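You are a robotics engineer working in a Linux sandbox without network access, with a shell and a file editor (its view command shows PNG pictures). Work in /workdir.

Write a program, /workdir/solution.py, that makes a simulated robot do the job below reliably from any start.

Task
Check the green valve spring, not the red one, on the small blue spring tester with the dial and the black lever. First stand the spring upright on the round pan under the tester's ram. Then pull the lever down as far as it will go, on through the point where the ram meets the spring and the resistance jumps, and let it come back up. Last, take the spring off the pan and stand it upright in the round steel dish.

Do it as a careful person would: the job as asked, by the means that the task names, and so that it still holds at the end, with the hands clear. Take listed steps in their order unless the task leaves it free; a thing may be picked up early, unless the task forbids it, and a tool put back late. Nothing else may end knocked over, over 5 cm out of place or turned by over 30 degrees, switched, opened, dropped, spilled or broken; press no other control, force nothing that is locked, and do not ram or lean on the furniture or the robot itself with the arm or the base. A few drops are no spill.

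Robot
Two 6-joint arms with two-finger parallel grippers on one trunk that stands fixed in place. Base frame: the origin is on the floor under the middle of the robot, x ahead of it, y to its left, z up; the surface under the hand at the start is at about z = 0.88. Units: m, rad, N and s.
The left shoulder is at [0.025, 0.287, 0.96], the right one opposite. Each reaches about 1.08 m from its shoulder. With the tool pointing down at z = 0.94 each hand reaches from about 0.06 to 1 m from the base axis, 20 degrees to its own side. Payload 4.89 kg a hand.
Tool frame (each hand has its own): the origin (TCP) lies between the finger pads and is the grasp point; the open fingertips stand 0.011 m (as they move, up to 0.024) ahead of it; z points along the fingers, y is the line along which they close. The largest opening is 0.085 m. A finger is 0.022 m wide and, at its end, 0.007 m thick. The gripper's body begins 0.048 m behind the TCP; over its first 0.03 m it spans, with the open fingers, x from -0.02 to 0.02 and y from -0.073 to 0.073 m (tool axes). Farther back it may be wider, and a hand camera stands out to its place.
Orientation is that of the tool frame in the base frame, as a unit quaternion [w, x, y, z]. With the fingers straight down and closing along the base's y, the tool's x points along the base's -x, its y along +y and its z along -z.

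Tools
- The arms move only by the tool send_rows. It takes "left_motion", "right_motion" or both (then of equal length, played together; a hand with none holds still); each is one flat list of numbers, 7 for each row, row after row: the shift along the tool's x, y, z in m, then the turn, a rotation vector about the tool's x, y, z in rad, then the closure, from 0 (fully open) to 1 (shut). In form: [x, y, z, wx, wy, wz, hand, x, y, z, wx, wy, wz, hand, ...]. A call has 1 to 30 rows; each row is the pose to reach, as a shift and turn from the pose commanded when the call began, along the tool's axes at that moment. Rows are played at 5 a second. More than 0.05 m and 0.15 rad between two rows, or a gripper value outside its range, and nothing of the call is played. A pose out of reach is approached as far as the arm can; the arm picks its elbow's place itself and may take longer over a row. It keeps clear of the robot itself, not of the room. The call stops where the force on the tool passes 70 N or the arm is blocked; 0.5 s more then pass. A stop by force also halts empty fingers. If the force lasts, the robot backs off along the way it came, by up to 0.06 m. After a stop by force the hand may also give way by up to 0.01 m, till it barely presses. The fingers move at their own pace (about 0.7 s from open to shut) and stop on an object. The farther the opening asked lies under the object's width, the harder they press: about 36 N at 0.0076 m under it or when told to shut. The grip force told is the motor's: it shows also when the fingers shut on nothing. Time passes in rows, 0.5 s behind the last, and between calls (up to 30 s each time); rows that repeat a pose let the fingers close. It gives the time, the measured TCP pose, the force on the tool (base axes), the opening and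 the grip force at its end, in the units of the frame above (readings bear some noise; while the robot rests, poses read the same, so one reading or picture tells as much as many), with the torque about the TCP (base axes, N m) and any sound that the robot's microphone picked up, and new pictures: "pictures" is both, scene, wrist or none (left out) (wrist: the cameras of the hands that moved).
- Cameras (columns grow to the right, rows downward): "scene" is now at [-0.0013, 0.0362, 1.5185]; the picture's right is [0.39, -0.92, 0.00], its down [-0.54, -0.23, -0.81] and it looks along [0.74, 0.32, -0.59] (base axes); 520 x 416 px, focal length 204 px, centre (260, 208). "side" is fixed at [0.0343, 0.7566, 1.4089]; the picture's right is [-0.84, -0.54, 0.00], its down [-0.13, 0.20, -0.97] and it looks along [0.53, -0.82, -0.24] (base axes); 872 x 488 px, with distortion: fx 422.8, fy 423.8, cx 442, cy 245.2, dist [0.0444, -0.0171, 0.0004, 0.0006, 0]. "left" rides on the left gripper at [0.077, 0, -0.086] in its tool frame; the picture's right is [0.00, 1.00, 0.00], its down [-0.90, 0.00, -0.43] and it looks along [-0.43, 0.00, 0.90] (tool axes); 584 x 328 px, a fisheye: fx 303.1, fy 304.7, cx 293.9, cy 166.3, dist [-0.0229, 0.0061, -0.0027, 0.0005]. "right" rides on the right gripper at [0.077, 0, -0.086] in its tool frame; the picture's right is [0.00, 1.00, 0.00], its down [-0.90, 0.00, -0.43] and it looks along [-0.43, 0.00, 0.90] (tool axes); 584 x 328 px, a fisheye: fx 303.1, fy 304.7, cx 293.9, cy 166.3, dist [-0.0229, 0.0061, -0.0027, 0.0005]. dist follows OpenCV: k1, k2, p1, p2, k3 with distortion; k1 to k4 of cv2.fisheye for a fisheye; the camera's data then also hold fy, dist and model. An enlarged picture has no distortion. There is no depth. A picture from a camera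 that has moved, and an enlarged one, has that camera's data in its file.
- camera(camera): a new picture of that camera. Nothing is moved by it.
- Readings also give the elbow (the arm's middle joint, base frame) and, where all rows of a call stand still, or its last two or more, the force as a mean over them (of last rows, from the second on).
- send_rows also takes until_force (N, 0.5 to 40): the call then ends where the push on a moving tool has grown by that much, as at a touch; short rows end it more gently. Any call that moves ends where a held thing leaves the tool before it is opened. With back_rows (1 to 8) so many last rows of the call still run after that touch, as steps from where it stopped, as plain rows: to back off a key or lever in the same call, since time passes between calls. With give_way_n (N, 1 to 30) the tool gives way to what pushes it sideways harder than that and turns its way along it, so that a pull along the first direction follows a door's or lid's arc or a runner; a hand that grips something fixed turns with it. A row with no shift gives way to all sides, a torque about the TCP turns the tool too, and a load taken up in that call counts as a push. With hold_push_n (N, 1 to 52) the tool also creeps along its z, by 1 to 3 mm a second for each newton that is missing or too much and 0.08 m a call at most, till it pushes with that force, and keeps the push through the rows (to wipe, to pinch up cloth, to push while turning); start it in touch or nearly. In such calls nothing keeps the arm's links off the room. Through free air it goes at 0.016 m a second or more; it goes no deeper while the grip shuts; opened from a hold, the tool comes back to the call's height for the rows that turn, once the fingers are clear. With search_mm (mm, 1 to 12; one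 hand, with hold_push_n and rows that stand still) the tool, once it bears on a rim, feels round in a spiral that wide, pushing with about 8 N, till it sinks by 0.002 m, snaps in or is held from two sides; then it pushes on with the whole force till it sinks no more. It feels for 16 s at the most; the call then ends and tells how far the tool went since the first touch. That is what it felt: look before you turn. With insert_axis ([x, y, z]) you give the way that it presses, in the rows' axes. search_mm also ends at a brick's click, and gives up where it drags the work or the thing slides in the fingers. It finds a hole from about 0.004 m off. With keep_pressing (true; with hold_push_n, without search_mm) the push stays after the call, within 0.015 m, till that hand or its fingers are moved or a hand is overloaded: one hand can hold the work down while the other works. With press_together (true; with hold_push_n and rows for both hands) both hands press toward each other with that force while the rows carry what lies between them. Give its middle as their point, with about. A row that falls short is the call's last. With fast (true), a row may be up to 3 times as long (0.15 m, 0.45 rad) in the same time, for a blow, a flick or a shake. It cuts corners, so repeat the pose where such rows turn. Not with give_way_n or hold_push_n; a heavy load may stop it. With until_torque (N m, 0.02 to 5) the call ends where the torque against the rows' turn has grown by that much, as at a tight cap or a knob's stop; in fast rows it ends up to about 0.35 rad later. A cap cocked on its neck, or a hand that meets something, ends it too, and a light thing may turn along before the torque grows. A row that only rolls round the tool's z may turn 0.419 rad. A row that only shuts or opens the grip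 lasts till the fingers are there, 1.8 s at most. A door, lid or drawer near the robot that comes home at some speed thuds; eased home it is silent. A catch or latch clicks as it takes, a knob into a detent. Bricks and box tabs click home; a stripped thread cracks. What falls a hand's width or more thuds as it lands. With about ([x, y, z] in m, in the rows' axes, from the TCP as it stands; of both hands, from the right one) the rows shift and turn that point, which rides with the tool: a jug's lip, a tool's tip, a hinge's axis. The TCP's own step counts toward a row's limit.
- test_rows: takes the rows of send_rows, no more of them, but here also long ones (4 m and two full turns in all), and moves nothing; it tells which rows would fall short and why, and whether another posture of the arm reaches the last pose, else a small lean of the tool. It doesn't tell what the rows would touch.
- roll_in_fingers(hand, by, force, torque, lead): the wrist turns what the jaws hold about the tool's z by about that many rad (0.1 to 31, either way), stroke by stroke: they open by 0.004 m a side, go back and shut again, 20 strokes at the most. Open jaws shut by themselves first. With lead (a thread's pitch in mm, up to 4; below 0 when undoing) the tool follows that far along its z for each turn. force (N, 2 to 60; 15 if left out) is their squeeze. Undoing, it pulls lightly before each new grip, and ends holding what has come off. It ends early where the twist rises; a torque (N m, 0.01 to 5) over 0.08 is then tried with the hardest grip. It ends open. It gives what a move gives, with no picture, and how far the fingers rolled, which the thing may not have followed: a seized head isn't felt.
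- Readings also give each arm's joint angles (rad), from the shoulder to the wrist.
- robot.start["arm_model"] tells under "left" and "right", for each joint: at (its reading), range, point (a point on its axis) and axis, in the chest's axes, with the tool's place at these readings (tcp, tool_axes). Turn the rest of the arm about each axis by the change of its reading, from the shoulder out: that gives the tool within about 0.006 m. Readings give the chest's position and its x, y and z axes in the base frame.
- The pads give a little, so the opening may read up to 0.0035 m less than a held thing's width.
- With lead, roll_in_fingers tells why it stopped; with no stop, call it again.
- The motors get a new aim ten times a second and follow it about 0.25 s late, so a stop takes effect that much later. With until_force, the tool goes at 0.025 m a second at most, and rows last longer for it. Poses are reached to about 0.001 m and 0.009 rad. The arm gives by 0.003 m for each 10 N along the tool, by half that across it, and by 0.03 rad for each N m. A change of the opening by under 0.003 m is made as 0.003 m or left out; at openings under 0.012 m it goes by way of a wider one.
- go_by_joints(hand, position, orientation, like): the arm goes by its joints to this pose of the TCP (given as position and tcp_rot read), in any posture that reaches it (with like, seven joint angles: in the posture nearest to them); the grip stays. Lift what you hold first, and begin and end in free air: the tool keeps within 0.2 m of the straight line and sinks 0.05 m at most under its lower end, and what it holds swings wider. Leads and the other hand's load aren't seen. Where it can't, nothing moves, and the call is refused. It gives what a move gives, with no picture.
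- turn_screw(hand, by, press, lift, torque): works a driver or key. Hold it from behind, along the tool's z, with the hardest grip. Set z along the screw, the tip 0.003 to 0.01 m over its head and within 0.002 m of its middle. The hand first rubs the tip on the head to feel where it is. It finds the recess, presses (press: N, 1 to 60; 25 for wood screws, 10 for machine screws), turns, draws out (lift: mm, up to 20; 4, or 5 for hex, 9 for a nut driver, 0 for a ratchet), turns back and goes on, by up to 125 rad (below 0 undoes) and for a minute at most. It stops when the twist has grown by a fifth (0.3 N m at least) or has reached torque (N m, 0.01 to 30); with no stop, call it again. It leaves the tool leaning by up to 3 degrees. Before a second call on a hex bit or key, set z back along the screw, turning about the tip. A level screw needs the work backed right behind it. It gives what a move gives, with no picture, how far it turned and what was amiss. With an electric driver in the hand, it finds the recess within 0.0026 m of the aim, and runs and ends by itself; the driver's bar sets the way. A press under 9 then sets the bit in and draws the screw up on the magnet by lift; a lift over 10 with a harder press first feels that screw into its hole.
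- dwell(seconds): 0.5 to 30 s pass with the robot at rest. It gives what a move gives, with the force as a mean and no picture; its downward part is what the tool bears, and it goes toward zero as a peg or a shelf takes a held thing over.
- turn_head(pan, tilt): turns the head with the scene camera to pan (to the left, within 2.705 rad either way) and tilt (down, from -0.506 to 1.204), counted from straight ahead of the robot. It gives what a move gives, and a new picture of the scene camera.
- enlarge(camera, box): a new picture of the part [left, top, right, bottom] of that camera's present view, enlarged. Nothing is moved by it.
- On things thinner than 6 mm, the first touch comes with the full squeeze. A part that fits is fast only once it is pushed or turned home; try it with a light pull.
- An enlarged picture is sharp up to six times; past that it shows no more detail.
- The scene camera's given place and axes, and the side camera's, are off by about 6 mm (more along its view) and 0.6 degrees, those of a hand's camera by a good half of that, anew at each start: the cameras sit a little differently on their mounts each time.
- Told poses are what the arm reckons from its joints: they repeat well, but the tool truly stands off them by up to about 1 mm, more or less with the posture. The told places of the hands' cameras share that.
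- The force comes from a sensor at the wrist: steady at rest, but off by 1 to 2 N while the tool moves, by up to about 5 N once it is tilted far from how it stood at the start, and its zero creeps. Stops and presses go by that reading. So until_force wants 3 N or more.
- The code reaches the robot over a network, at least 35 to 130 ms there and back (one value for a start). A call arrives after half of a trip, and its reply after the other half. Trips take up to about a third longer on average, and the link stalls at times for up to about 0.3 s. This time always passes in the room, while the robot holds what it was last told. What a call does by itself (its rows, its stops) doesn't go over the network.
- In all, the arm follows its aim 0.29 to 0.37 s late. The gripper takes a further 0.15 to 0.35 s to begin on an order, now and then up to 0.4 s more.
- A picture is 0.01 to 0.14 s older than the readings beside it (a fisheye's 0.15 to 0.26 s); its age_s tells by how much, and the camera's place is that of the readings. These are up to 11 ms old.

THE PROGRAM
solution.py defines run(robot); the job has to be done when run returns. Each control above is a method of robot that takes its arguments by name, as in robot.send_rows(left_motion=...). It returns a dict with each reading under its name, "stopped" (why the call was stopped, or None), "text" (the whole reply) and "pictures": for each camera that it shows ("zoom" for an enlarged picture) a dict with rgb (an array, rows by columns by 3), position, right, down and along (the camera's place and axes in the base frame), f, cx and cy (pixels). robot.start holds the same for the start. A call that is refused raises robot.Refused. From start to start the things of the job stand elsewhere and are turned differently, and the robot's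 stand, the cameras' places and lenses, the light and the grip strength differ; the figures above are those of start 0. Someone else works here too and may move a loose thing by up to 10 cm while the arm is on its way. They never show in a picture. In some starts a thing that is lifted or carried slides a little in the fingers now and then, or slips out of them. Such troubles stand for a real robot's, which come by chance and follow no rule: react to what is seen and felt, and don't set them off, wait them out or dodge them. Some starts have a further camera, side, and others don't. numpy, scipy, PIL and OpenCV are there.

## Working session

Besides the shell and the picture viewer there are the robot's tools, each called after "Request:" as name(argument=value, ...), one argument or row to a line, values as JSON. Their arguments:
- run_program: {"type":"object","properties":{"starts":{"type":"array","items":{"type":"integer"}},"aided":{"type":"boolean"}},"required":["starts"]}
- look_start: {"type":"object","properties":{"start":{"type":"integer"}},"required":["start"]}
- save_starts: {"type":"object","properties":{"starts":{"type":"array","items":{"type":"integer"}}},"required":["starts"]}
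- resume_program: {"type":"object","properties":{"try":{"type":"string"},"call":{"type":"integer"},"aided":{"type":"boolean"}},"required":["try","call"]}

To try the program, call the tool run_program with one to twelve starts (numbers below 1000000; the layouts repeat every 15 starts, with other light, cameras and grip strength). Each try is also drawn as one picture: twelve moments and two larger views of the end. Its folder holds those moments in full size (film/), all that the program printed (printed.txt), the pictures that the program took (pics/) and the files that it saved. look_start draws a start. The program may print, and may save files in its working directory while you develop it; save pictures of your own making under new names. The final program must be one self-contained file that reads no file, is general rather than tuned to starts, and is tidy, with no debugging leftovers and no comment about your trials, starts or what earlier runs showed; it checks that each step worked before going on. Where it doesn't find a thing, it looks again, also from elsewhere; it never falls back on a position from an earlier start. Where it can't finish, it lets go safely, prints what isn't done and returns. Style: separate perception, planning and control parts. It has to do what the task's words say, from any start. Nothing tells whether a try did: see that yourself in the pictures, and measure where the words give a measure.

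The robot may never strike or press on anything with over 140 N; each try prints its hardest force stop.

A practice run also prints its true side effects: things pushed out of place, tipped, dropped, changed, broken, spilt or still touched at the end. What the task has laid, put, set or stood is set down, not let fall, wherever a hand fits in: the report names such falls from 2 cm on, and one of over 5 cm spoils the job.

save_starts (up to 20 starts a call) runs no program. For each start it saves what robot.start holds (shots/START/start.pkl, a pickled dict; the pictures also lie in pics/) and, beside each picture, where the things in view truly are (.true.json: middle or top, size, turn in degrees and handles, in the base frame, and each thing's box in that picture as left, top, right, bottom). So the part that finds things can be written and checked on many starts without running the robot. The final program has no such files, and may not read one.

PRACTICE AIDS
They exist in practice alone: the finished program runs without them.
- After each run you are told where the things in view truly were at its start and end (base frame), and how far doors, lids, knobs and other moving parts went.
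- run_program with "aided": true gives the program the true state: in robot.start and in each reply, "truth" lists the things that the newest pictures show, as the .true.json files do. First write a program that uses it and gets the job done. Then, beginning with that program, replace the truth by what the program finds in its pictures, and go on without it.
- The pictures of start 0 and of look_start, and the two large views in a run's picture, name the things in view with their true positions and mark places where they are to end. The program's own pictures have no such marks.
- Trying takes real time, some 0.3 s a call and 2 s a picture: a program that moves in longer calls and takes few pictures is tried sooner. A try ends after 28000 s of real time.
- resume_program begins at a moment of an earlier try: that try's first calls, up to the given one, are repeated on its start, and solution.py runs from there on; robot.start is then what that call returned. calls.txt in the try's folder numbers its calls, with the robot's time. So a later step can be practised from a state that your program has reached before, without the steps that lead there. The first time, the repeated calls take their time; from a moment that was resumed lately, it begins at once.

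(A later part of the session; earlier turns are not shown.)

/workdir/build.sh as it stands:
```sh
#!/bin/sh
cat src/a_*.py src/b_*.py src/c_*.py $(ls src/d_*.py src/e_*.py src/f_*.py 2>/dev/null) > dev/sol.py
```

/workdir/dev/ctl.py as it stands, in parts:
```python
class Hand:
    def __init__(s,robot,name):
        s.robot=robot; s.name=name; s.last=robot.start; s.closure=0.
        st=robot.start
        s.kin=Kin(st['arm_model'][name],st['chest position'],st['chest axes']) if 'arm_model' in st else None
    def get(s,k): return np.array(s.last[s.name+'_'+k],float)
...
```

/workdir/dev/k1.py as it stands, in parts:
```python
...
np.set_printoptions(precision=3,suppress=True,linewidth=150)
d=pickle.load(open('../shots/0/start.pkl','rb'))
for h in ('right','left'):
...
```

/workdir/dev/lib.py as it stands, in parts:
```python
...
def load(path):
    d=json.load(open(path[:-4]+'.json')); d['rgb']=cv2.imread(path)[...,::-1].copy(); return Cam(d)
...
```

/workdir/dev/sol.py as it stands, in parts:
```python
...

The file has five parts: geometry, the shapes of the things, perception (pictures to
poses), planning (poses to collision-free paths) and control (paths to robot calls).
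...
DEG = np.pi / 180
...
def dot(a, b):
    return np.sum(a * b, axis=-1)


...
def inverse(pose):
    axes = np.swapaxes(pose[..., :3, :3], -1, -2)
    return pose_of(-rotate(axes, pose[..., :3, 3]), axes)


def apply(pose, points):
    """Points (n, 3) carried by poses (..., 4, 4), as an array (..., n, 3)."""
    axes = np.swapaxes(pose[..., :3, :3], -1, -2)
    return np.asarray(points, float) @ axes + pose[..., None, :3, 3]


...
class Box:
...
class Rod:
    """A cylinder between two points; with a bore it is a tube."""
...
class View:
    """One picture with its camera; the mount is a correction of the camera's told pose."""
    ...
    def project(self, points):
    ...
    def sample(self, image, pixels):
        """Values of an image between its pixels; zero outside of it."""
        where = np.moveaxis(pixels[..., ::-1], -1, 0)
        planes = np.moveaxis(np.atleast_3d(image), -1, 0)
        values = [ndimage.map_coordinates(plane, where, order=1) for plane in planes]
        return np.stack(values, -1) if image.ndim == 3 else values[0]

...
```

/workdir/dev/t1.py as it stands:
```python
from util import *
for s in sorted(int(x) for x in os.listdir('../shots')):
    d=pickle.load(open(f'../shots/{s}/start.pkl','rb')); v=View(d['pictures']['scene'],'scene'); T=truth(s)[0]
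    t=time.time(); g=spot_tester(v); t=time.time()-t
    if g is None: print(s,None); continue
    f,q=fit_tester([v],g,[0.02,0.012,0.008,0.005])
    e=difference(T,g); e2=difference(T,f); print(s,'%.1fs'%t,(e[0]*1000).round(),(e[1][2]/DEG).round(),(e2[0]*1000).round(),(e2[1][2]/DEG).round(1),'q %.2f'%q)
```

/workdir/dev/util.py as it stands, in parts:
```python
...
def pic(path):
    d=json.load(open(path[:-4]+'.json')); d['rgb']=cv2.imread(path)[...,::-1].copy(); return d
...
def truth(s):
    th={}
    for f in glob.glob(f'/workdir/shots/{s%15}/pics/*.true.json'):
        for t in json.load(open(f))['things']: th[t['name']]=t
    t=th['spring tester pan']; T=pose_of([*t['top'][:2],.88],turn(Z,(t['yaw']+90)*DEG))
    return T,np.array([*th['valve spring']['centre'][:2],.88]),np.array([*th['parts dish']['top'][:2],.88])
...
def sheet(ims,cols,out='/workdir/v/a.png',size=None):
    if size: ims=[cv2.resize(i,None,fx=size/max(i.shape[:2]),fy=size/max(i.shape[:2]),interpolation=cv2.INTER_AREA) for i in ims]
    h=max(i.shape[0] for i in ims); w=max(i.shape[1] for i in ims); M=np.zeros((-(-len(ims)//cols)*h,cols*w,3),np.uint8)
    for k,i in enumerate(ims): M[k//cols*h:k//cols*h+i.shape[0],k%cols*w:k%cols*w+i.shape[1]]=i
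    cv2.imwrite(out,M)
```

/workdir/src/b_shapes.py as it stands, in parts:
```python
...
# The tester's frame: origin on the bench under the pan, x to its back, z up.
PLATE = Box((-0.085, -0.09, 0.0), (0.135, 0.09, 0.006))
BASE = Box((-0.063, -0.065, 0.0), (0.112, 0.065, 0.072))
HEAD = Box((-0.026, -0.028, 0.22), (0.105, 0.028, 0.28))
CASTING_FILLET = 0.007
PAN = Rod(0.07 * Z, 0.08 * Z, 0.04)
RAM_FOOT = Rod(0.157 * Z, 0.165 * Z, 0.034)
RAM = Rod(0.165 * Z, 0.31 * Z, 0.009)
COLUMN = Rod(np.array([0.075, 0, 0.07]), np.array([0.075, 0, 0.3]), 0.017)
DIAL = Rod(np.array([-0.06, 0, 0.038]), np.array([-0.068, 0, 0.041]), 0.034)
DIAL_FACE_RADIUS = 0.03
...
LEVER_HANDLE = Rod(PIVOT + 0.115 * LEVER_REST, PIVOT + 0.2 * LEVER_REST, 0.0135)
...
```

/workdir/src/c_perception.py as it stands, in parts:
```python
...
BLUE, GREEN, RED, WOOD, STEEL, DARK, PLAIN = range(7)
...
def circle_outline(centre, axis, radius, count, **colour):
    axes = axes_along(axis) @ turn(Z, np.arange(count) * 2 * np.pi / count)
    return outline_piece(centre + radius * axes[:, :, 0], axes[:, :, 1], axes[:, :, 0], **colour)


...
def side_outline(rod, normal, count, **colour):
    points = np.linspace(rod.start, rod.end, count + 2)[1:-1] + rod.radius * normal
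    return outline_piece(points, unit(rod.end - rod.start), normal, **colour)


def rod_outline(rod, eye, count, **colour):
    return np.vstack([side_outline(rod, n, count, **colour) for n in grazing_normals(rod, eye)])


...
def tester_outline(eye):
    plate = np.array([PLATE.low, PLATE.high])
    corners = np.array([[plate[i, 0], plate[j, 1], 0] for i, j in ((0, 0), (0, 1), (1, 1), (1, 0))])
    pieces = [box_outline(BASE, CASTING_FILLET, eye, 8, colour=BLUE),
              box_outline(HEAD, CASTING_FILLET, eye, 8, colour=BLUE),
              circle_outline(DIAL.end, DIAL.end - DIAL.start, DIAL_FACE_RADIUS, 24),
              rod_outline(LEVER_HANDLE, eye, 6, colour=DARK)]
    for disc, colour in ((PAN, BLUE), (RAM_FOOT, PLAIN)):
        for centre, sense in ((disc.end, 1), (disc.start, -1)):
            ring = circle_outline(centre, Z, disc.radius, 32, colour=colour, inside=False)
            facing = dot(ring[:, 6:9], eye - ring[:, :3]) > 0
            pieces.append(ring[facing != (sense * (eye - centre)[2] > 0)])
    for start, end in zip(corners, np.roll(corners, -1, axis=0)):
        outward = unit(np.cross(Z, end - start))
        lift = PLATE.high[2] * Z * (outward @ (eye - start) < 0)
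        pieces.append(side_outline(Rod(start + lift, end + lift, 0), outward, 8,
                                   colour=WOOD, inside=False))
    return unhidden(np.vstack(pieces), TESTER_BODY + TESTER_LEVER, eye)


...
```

View /workdir/v/a.png

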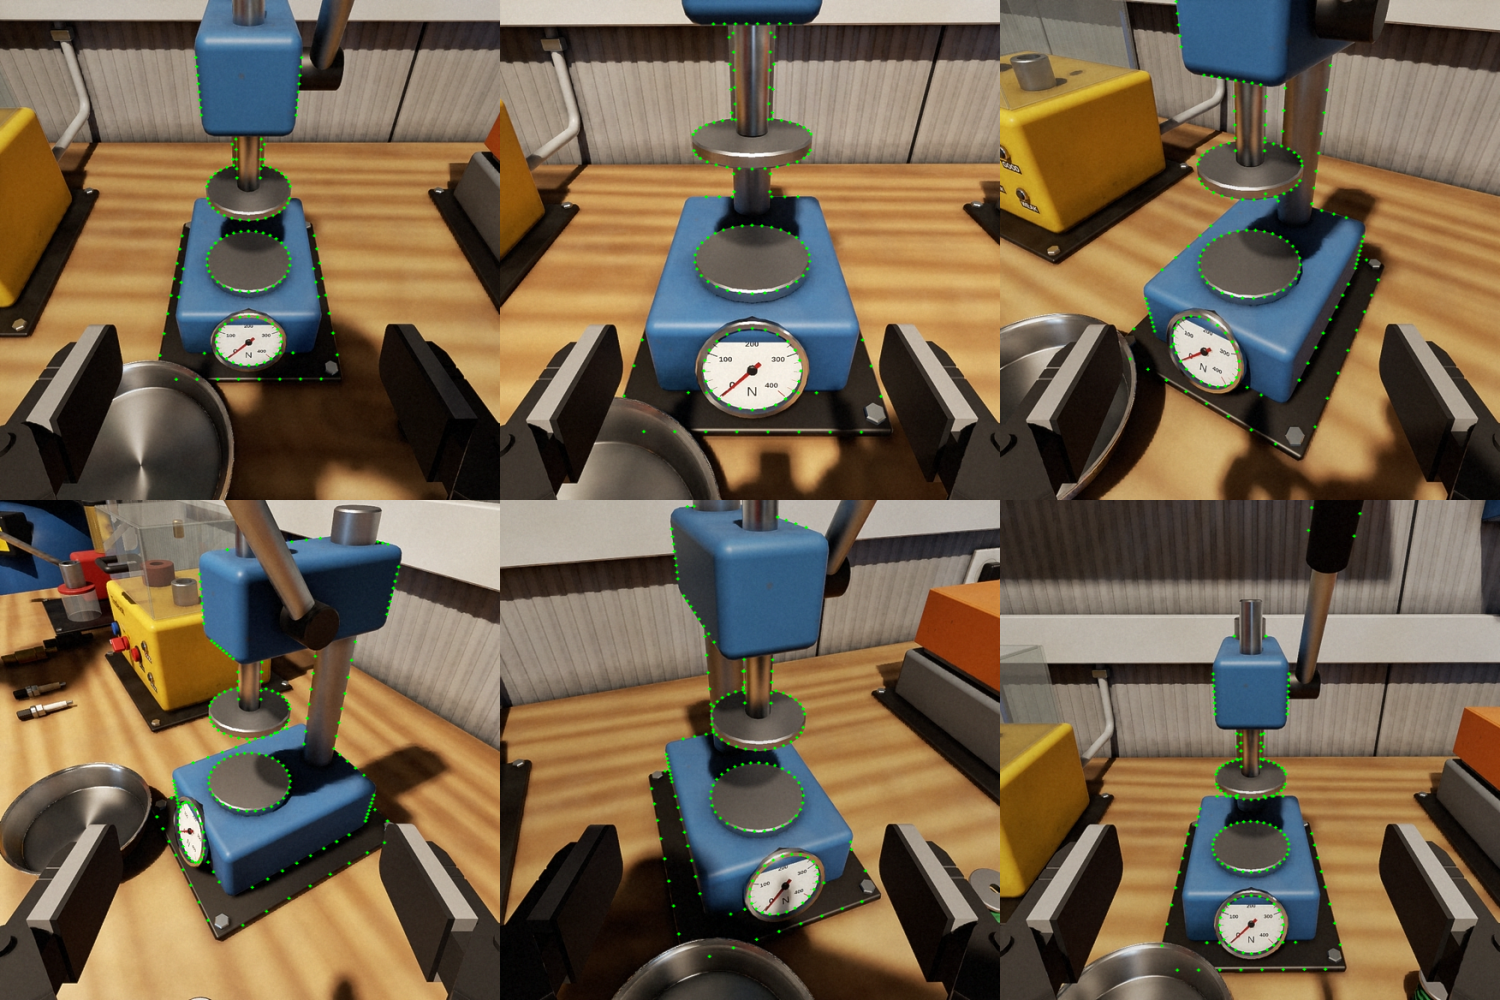

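```bash
cd /workdir && python3 - <<'EOF'
import re
p='src/b_shapes.py'; s=open(p).read()
s=s.replace("PLATE = Box((-0.085, -0.09, 0.0), (0.135, 0.09, 0.006))","PLATE = Box((-0.084, -0.09, 0.0), (0.144, 0.09, 0.005))")
s=s.replace("BASE = Box((-0.063, -0.065, 0.0), (0.112, 0.065, 0.072))","BASE = Box((-0.06, -0.065, 0.0), (0.115, 0.065, 0.07))")
s=s.replace("HEAD = Box((-0.026, -0.028, 0.22), (0.105, 0.028, 0.28))","HEAD = Box((-0.025, -0.03, 0.2165), (0.11, 0.03, 0.276))")
s=s.replace("CASTING_FILLET = 0.007","CASTING_FILLET = 0.008")
s=s.replace("PAN = Rod(0.07 * Z, 0.08 * Z, 0.04)","PAN = Rod(0.07 * Z, 0.0795 * Z, 0.04)")
s=s.replace("RAM_FOOT = Rod(0.157 * Z, 0.165 * Z, 0.034)","RAM_FOOT = Rod(0.156 * Z, 0.163 * Z, 0.0335)")
s=s.replace("RAM = Rod(0.165 * Z, 0.31 * Z, 0.009)","RAM = Rod(0.163 * Z, 0.31 * Z, 0.009)")
s=s.replace("COLUMN = Rod(np.array([0.075, 0, 0.07]), np.array([0.075, 0, 0.3]), 0.017)","COLUMN = Rod(np.array([0.085, 0, 0.07]), np.array([0.085, 0, 0.3]), 0.016)")
s=s.replace("DIAL = Rod(np.array([-0.06, 0, 0.038]), np.array([-0.068, 0, 0.041]), 0.034)","DIAL = Rod(np.array([-0.059, 0, 0.037]), np.array([-0.067, 0, 0.0394]), 0.034)")
open(p,'w').write(s)
p='src/c_perception.py'; s=open(p).read()
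old=s[s.index("    for disc, colour in ((PAN, BLUE)"):s.index("    for start, end in zip(corners")]
new='''    for centre, sense in ((RAM_FOOT.end, 1), (RAM_FOOT.start, -1)):
        ring = circle_outline(centre, Z, RAM_FOOT.radius, 32)
        facing = dot(ring[:, 6:9], eye - ring[:, :3]) > 0
        pieces.append(ring[facing != (sense * (eye - centre)[2] > 0)])
'''
s=s.replace(old,new)
s=s.replace("""              rod_outline(LEVER_HANDLE, eye, 6, colour=DARK)]""","""              circle_outline(PAN.end, Z, PAN.radius, 32)]""")
s=s.replace("""        lift = PLATE.high[2] * Z * (outward @ (eye - start) < 0)
        pieces.append(side_outline(Rod(start + lift, end + lift, 0), outward, 8,
                                   colour=WOOD, inside=False))""","""        pieces.append(side_outline(Rod(start, end, 0), outward, 8, colour=WOOD, inside=False))""")
open(p,'w').write(s)
EOF
./build.sh; cd dev; python3 t1.py | head -16; cat > v1.py <<'EOF'
from util import *
ims=[]
for r in ('007_start0','008_start13'):
    for tag,p,tr,pos,R in pickle.load(open(f'../runs/{r}/log.pkl','rb')):
        if 'lever' in tag or tag in('end','bottom','back'): continue
        im=p['rgb'][...,::-1].copy(); cv2.putText(im,r[:3]+tag,(5,30),0,1,(0,255,255),2); ims.append(im)
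print(len(ims)); sheet(ims,6,size=270)
EOF
python3 v1.py
```

```text
0 0.5s [ 7. -4.  0.] 1.0 [-3. -5.  5.] -0.2 q 0.87
1 0.3s [-11.  10.   0.] 4.0 [-14.   9.   4.] -0.8 q 0.92
2 0.4s [-19.   2.   0.] 3.0 [-13.   4.  -8.] 0.2 q 0.90
3 0.2s [-3. 12.  0.] 0.0 [-2. 13. -2.] -1.0 q 0.92
4 0.4s [13. 12.  0.] 0.0 [-3.  9.  5.] -0.3 q 0.90
5 0.3s [23. 12.  0.] 2.0 [13.  7.  4.] 0.9 q 0.91
6 0.3s [4. 6. 0.] 0.0 [ 4.  6. -4.] 0.9 q 0.93
7 0.2s [21.  4.  0.] -0.0 [12.  6.  4.] -0.1 q 0.87
8 0.3s [ 5. 18.  0.] -2.0 [ 5. 15.  1.] 0.8 q 0.95
9 0.3s [  5. -10.   0.] 2.0 [ 0. -8.  2.] -1.0 q 0.96
10 0.2s [ 29. -14.   0.] 2.0 [13. -9.  4.] 1.3 q 0.91
11 0.2s [ 29. -14.   0.] 2.0 [ 14. -10.   5.] 0.3 q 0.85
12 0.3s [5. 2. 0.] 3.0 [1. 5. 1.] 0.6 q 0.93
13 0.4s [29.  2.  0.] 3.0 [8. 3. 8.] 0.2 q 0.95
14 0.2s [ 13. -14.   0.] 2.0 [  8. -10.   2.] -0.3 q 0.85
15 0.4s [7. 4. 0.] -6.0 [4. 3. 1.] -0.2 q 0.90
18
```

View /workdir/v/a.png

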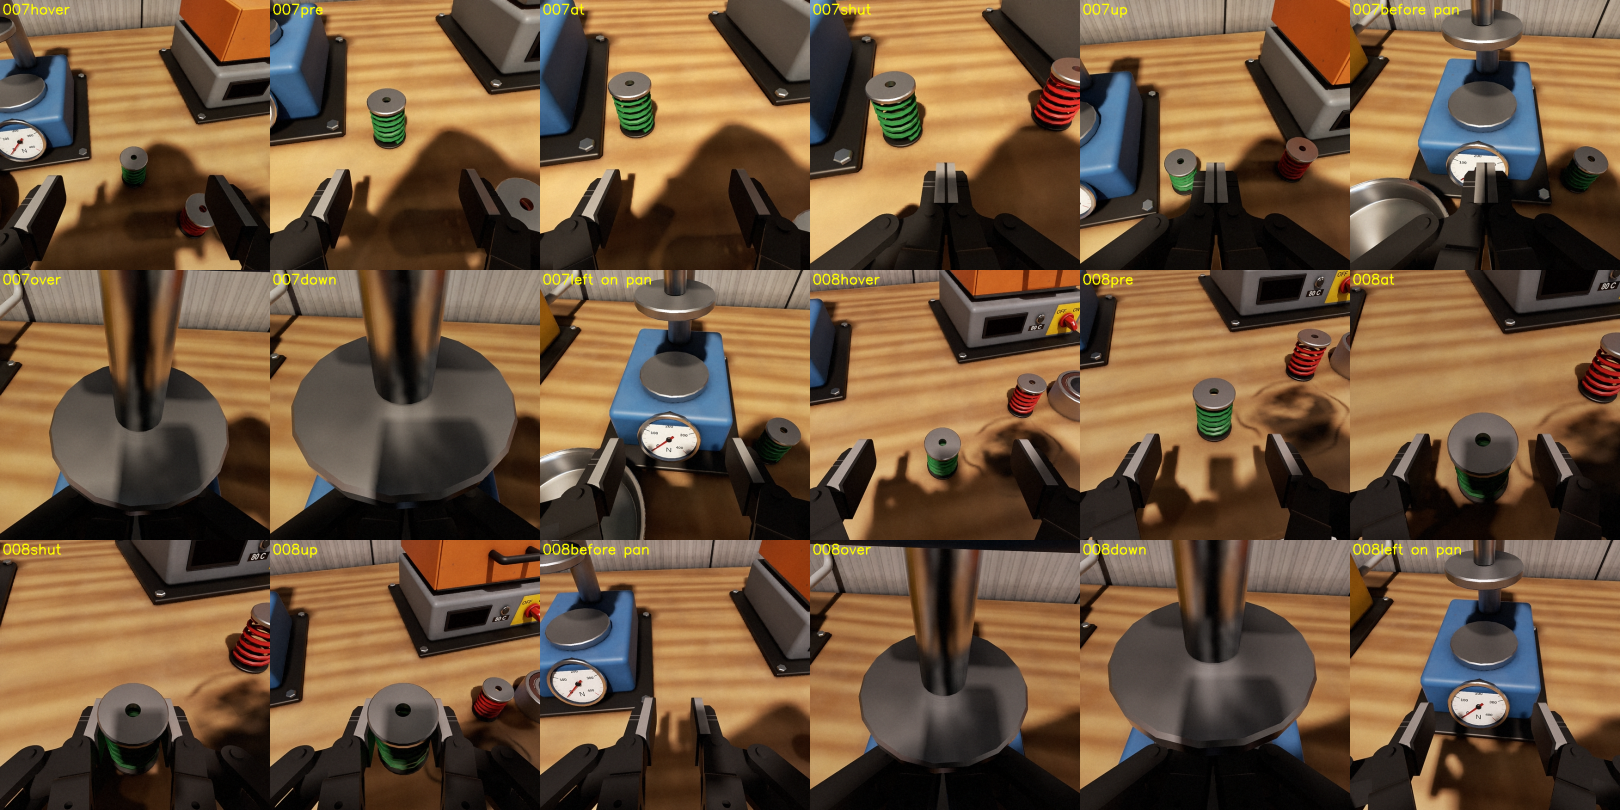

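```bash
cd /workdir/dev && cat > l1.py <<'EOF'
from util import *
for s in range(15):
    T,g,d=truth(s); print(s,T[:2,3],'yaw %.0f'%(np.arctan2(T[1,0],T[0,0])/DEG),'green',g[:2],apply(inverse(T),[g])[0,:2],'dish',d[:2],apply(inverse(T),[d])[0,:2])
d=pickle.load(open('../shots/0/start.pkl','rb')); print(d.keys()); print(d['arm_model']['right']); print({k:v for k,v in d['pictures']['right'].items() if k!='rgb'})
ims=[]
for s in range(15):
    d=pickle.load(open(f'../shots/{s}/start.pkl','rb')); v=View(d['pictures']['scene'],'scene'); T=truth(s)[0]
    xs,ys=np.meshgrid(np.arange(.15,-.4,-.002),np.arange(.45,-.5,-.002),indexing='ij'); P=apply(T,np.stack([xs,ys,0*xs],-1).reshape(-1,3)).reshape(*xs.shape,3)
    im=v.sample(v.rgb.astype(np.float32),v.project(P)).astype(np.uint8)[...,::-1].copy(); cv2.putText(im,str(s),(5,25),0,.9,(0,255,255),2); ims.append(im)
sheet(ims,4,size=400)
EOF
python3 l1.py
```

```text
0 [0.705 0.1  ] yaw 0 green [ 0.58 -0.05] [-0.125 -0.15 ] dish [0.548 0.186] [-0.157  0.086]
1 [ 0.755 -0.05 ] yaw 0 green [ 0.624 -0.144] [-0.131 -0.094] dish [0.587 0.121] [-0.168  0.171]
2 [ 0.755 -0.05 ] yaw 0 green [ 0.574 -0.129] [-0.181 -0.079] dish [0.59  0.014] [-0.165  0.064]
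3 [ 0.755 -0.1  ] yaw 0 green [ 0.739 -0.222] [-0.016 -0.122] dish [0.545 0.029] [-0.21   0.129]
4 [ 0.755 -0.1  ] yaw 0 green [ 0.534 -0.211] [-0.221 -0.111] dish [ 0.587 -0.087] [-0.168  0.013]
5 [0.705 0.1  ] yaw 0 green [ 0.502 -0.095] [-0.203 -0.195] dish [0.606 0.281] [-0.099  0.181]
6 [ 0.569 -0.569] yaw -45 green [ 0.383 -0.634] [-0.0856 -0.1775] dish [ 0.511 -0.322] [-0.2157  0.1336]
7 [ 0.755 -0.1  ] yaw 0 green [ 0.637 -0.174] [-0.118 -0.074] dish [0.564 0.023] [-0.191  0.123]
8 [ 0.755 -0.05 ] yaw 0 green [0.469 0.064] [-0.286  0.114] dish [0.645 0.156] [-0.11   0.206]
9 [ 0.755 -0.15 ] yaw 0 green [ 0.544 -0.334] [-0.211 -0.184] dish [0.519 0.071] [-0.236  0.221]
10 [ 0.755 -0.05 ] yaw 0 green [ 0.563 -0.043] [-0.192  0.007] dish [0.628 0.147] [-0.127  0.197]
11 [ 0.755 -0.05 ] yaw 0 green [0.629 0.057] [-0.126  0.107] dish [0.579 0.176] [-0.176  0.226]
12 [ 0.755 -0.05 ] yaw 0 green [ 0.668 -0.323] [-0.087 -0.273] dish [0.551 0.085] [-0.204  0.135]
13 [ 0.755 -0.05 ] yaw 0 green [ 0.535 -0.256] [-0.22  -0.206] dish [0.557 0.171] [-0.198  0.221]
14 [ 0.755 -0.05 ] yaw 0 green [ 0.697 -0.18 ] [-0.058 -0.13 ] dish [0.518 0.147] [-0.237  0.197]
dict_keys(['stopped', 'text', 'clock', 'left_position', 'left_tcp_rot', 'left_ft_force', 'left_torque', 'left_gripper_width', 'left_finger_force', 'left_joint angles', 'left_elbow', 'right_position', 'right_tcp_rot', 'right_ft_force', 'right_torque', 'right_gripper_width', 'right_finger_force', 'right_joint angles', 'right_elbow', 'chest position', 'chest axes', 'head pan, tilt', 'pictures', 'arm_model'])
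{'at': [0.49829, 0.21136, 0.0, 0.45955, 0.6709, 1.57132, 0.49829], 'range': [[-2.96706, 2.96706], [-1.65806, 1.95477], [0.0, 0.0], [0.03491, 2.86234], [-1.15192, 4.76475], [-2.96706, 2.96706], [-3.05433, 3.05433]], 'point': [[0.06, -0.42, 0.0], [-0.006, -0.2988, 0.0], [-0.006, -0.2988, 0.0], [0.135, -0.3712, 0.4155], [0.349, -0.2548, 0.7226], [0.2883, -0.1432, 0.7226], [0.3762, -0.0955, 0.6226]], 'axis': [[0.0, 0.0, 1.0], [-0.4779, 0.8784, 0.0], [0.0, 0.0, 0.0], [-0.4779, 0.8784, 0.0], [0.4779, -0.8784, 0.0], [-0.8784, -0.4779, -0.0001], [0.0003, -0.0003, -1.0]], 'slides': [False, False, False, False, False, False, False], 'tcp': [0.3763, -0.0955, 0.4806], 'tool_axes': [[-1.0, 0.0, -0.0003], [0.0, 1.0, -0.0003], [0.0003, -0.0003, -1.0]]}
{'position': array([ 0.299 , -0.095 ,  1.5261]), 'right': array([-0.    ,  1.    , -0.0002]), 'down': array([0.9029, 0.0002, 0.43  ]), 'along': array([ 0.43  , -0.0002, -0.9029]), 'f': 303.1, 'cx': 293.9, 'cy': 166.3, 'fy': 304.7, 'dist': array([-0.0229,  0.0061, -0.0027,  0.0005]), 'model': 'fisheye', 'age_s': 0.237}
```

View /workdir/v/a.png

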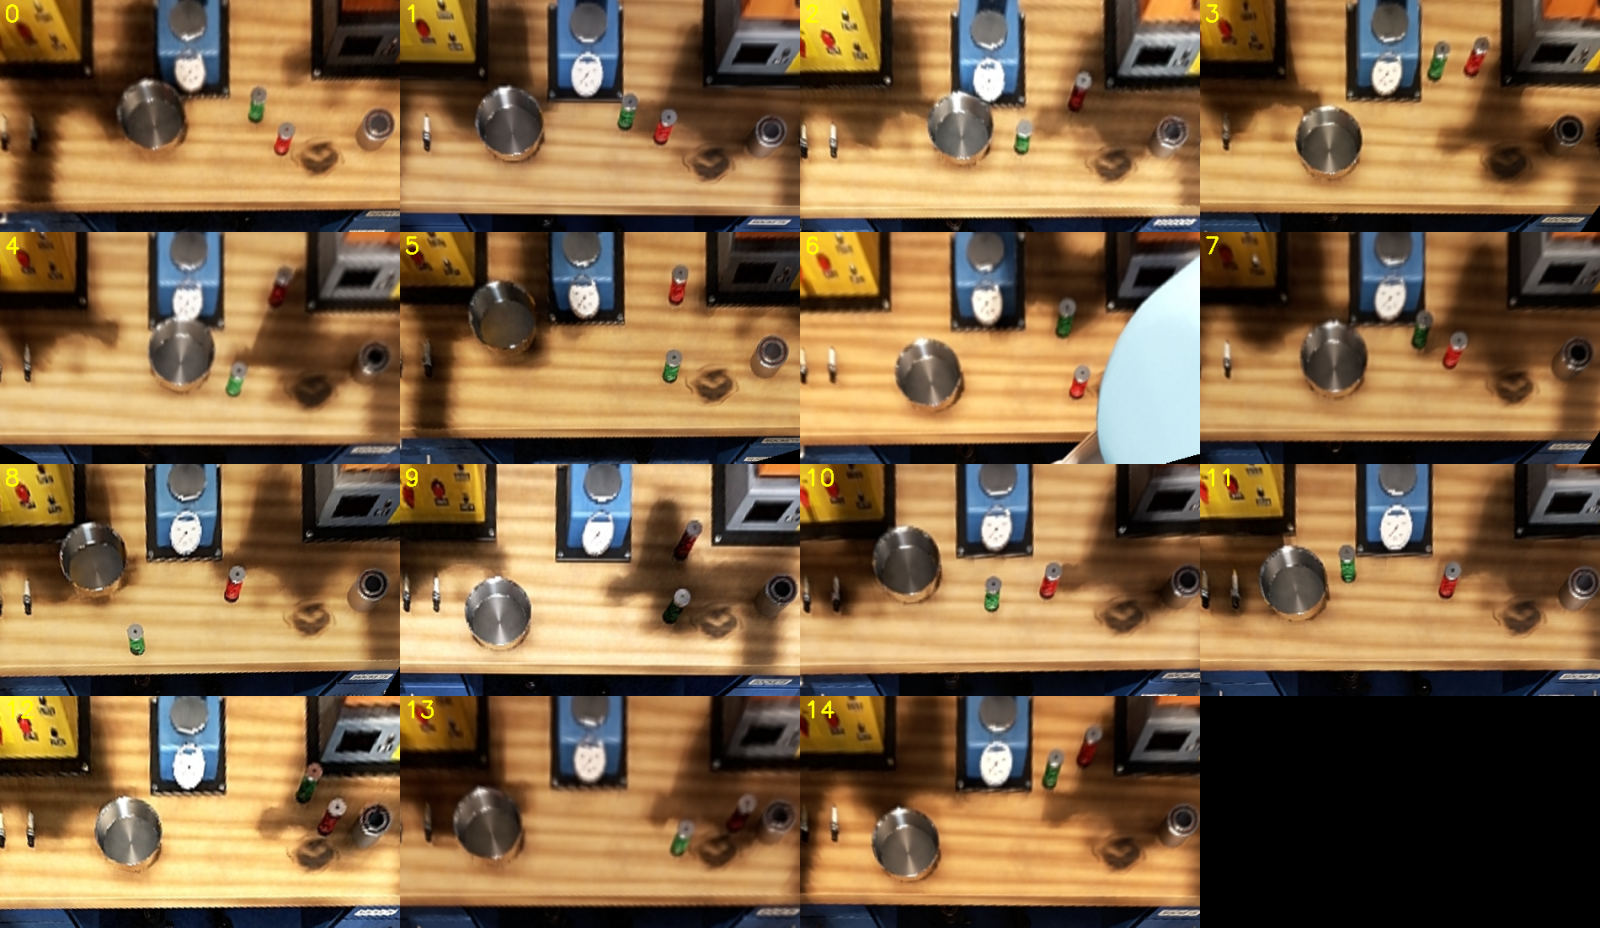

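```bash
cd /workdir/dev && cat >> util.py <<'EOF'
def mapsim(v):
    m=v.maps; cols=np.array([[255,80,0],[0,255,0],[0,0,255],[0,130,160],[255,255,255],[110,0,110],[0,0,0]],float)
    return np.clip(m@cols,0,255).astype(np.uint8)
EOF
cat > v2.py <<'EOF'
from util import *
L7=pickle.load(open('../runs/007_start0/log.pkl','rb')); L8=pickle.load(open('../runs/008_start13/log.pkl','rb'))
ps=[L7[0][1],L7[5][1],L8[0][1],L8[4][1],pic('../runs/004_start0/pics/009_zoom.png')]
ims=[]
for p in ps: ims.append(p['rgb'][...,::-1])
for p in ps: ims.append(mapsim(View(p,'x')))
a=[];b=[]
for s in (2,9,12,13,5):
    d=pickle.load(open(f'../shots/{s}/start.pkl','rb')); v=View(d['pictures']['scene'],'scene'); c=v.project(apply(truth(s)[0],[[-.12,0,0]]))[0].astype(int)
    sl=np.s_[max(c[1]-110,0):c[1]+110,max(c[0]-110,0):c[0]+110]; a.append(v.rgb[...,::-1][sl]); b.append(mapsim(v)[sl])
sheet(ims+a+b,5,size=300)
EOF
python3 v2.py; python3 - <<'EOF'
import pickle
for tag,p,tr,pos,R in pickle.load(open('/workdir/runs/007_start0/log.pkl','rb'))[:5]: print(tag,pos,[t['centre'] for t in tr if t['name']=='valve spring'])
EOF
```

```text
hover [ 0.4864 -0.0335  1.0339] [[0.58, -0.05, 0.897], [0.503, -0.11, 0.897]]
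pre [ 0.5142 -0.0387  0.9414] [[0.636, -0.031, 0.897], [0.503, -0.11, 0.897]]
at [ 0.5548 -0.0447  0.9254] [[0.657, -0.024, 0.897], [0.52, -0.113, 0.898]]
shut [ 0.5752 -0.0498  0.9094] [[0.657, -0.024, 0.897], [0.649, -0.165, 0.897]]
up [ 0.5762 -0.0488  1.0115] [[0.657, -0.024, 0.897], [0.649, -0.165, 0.897]]
```

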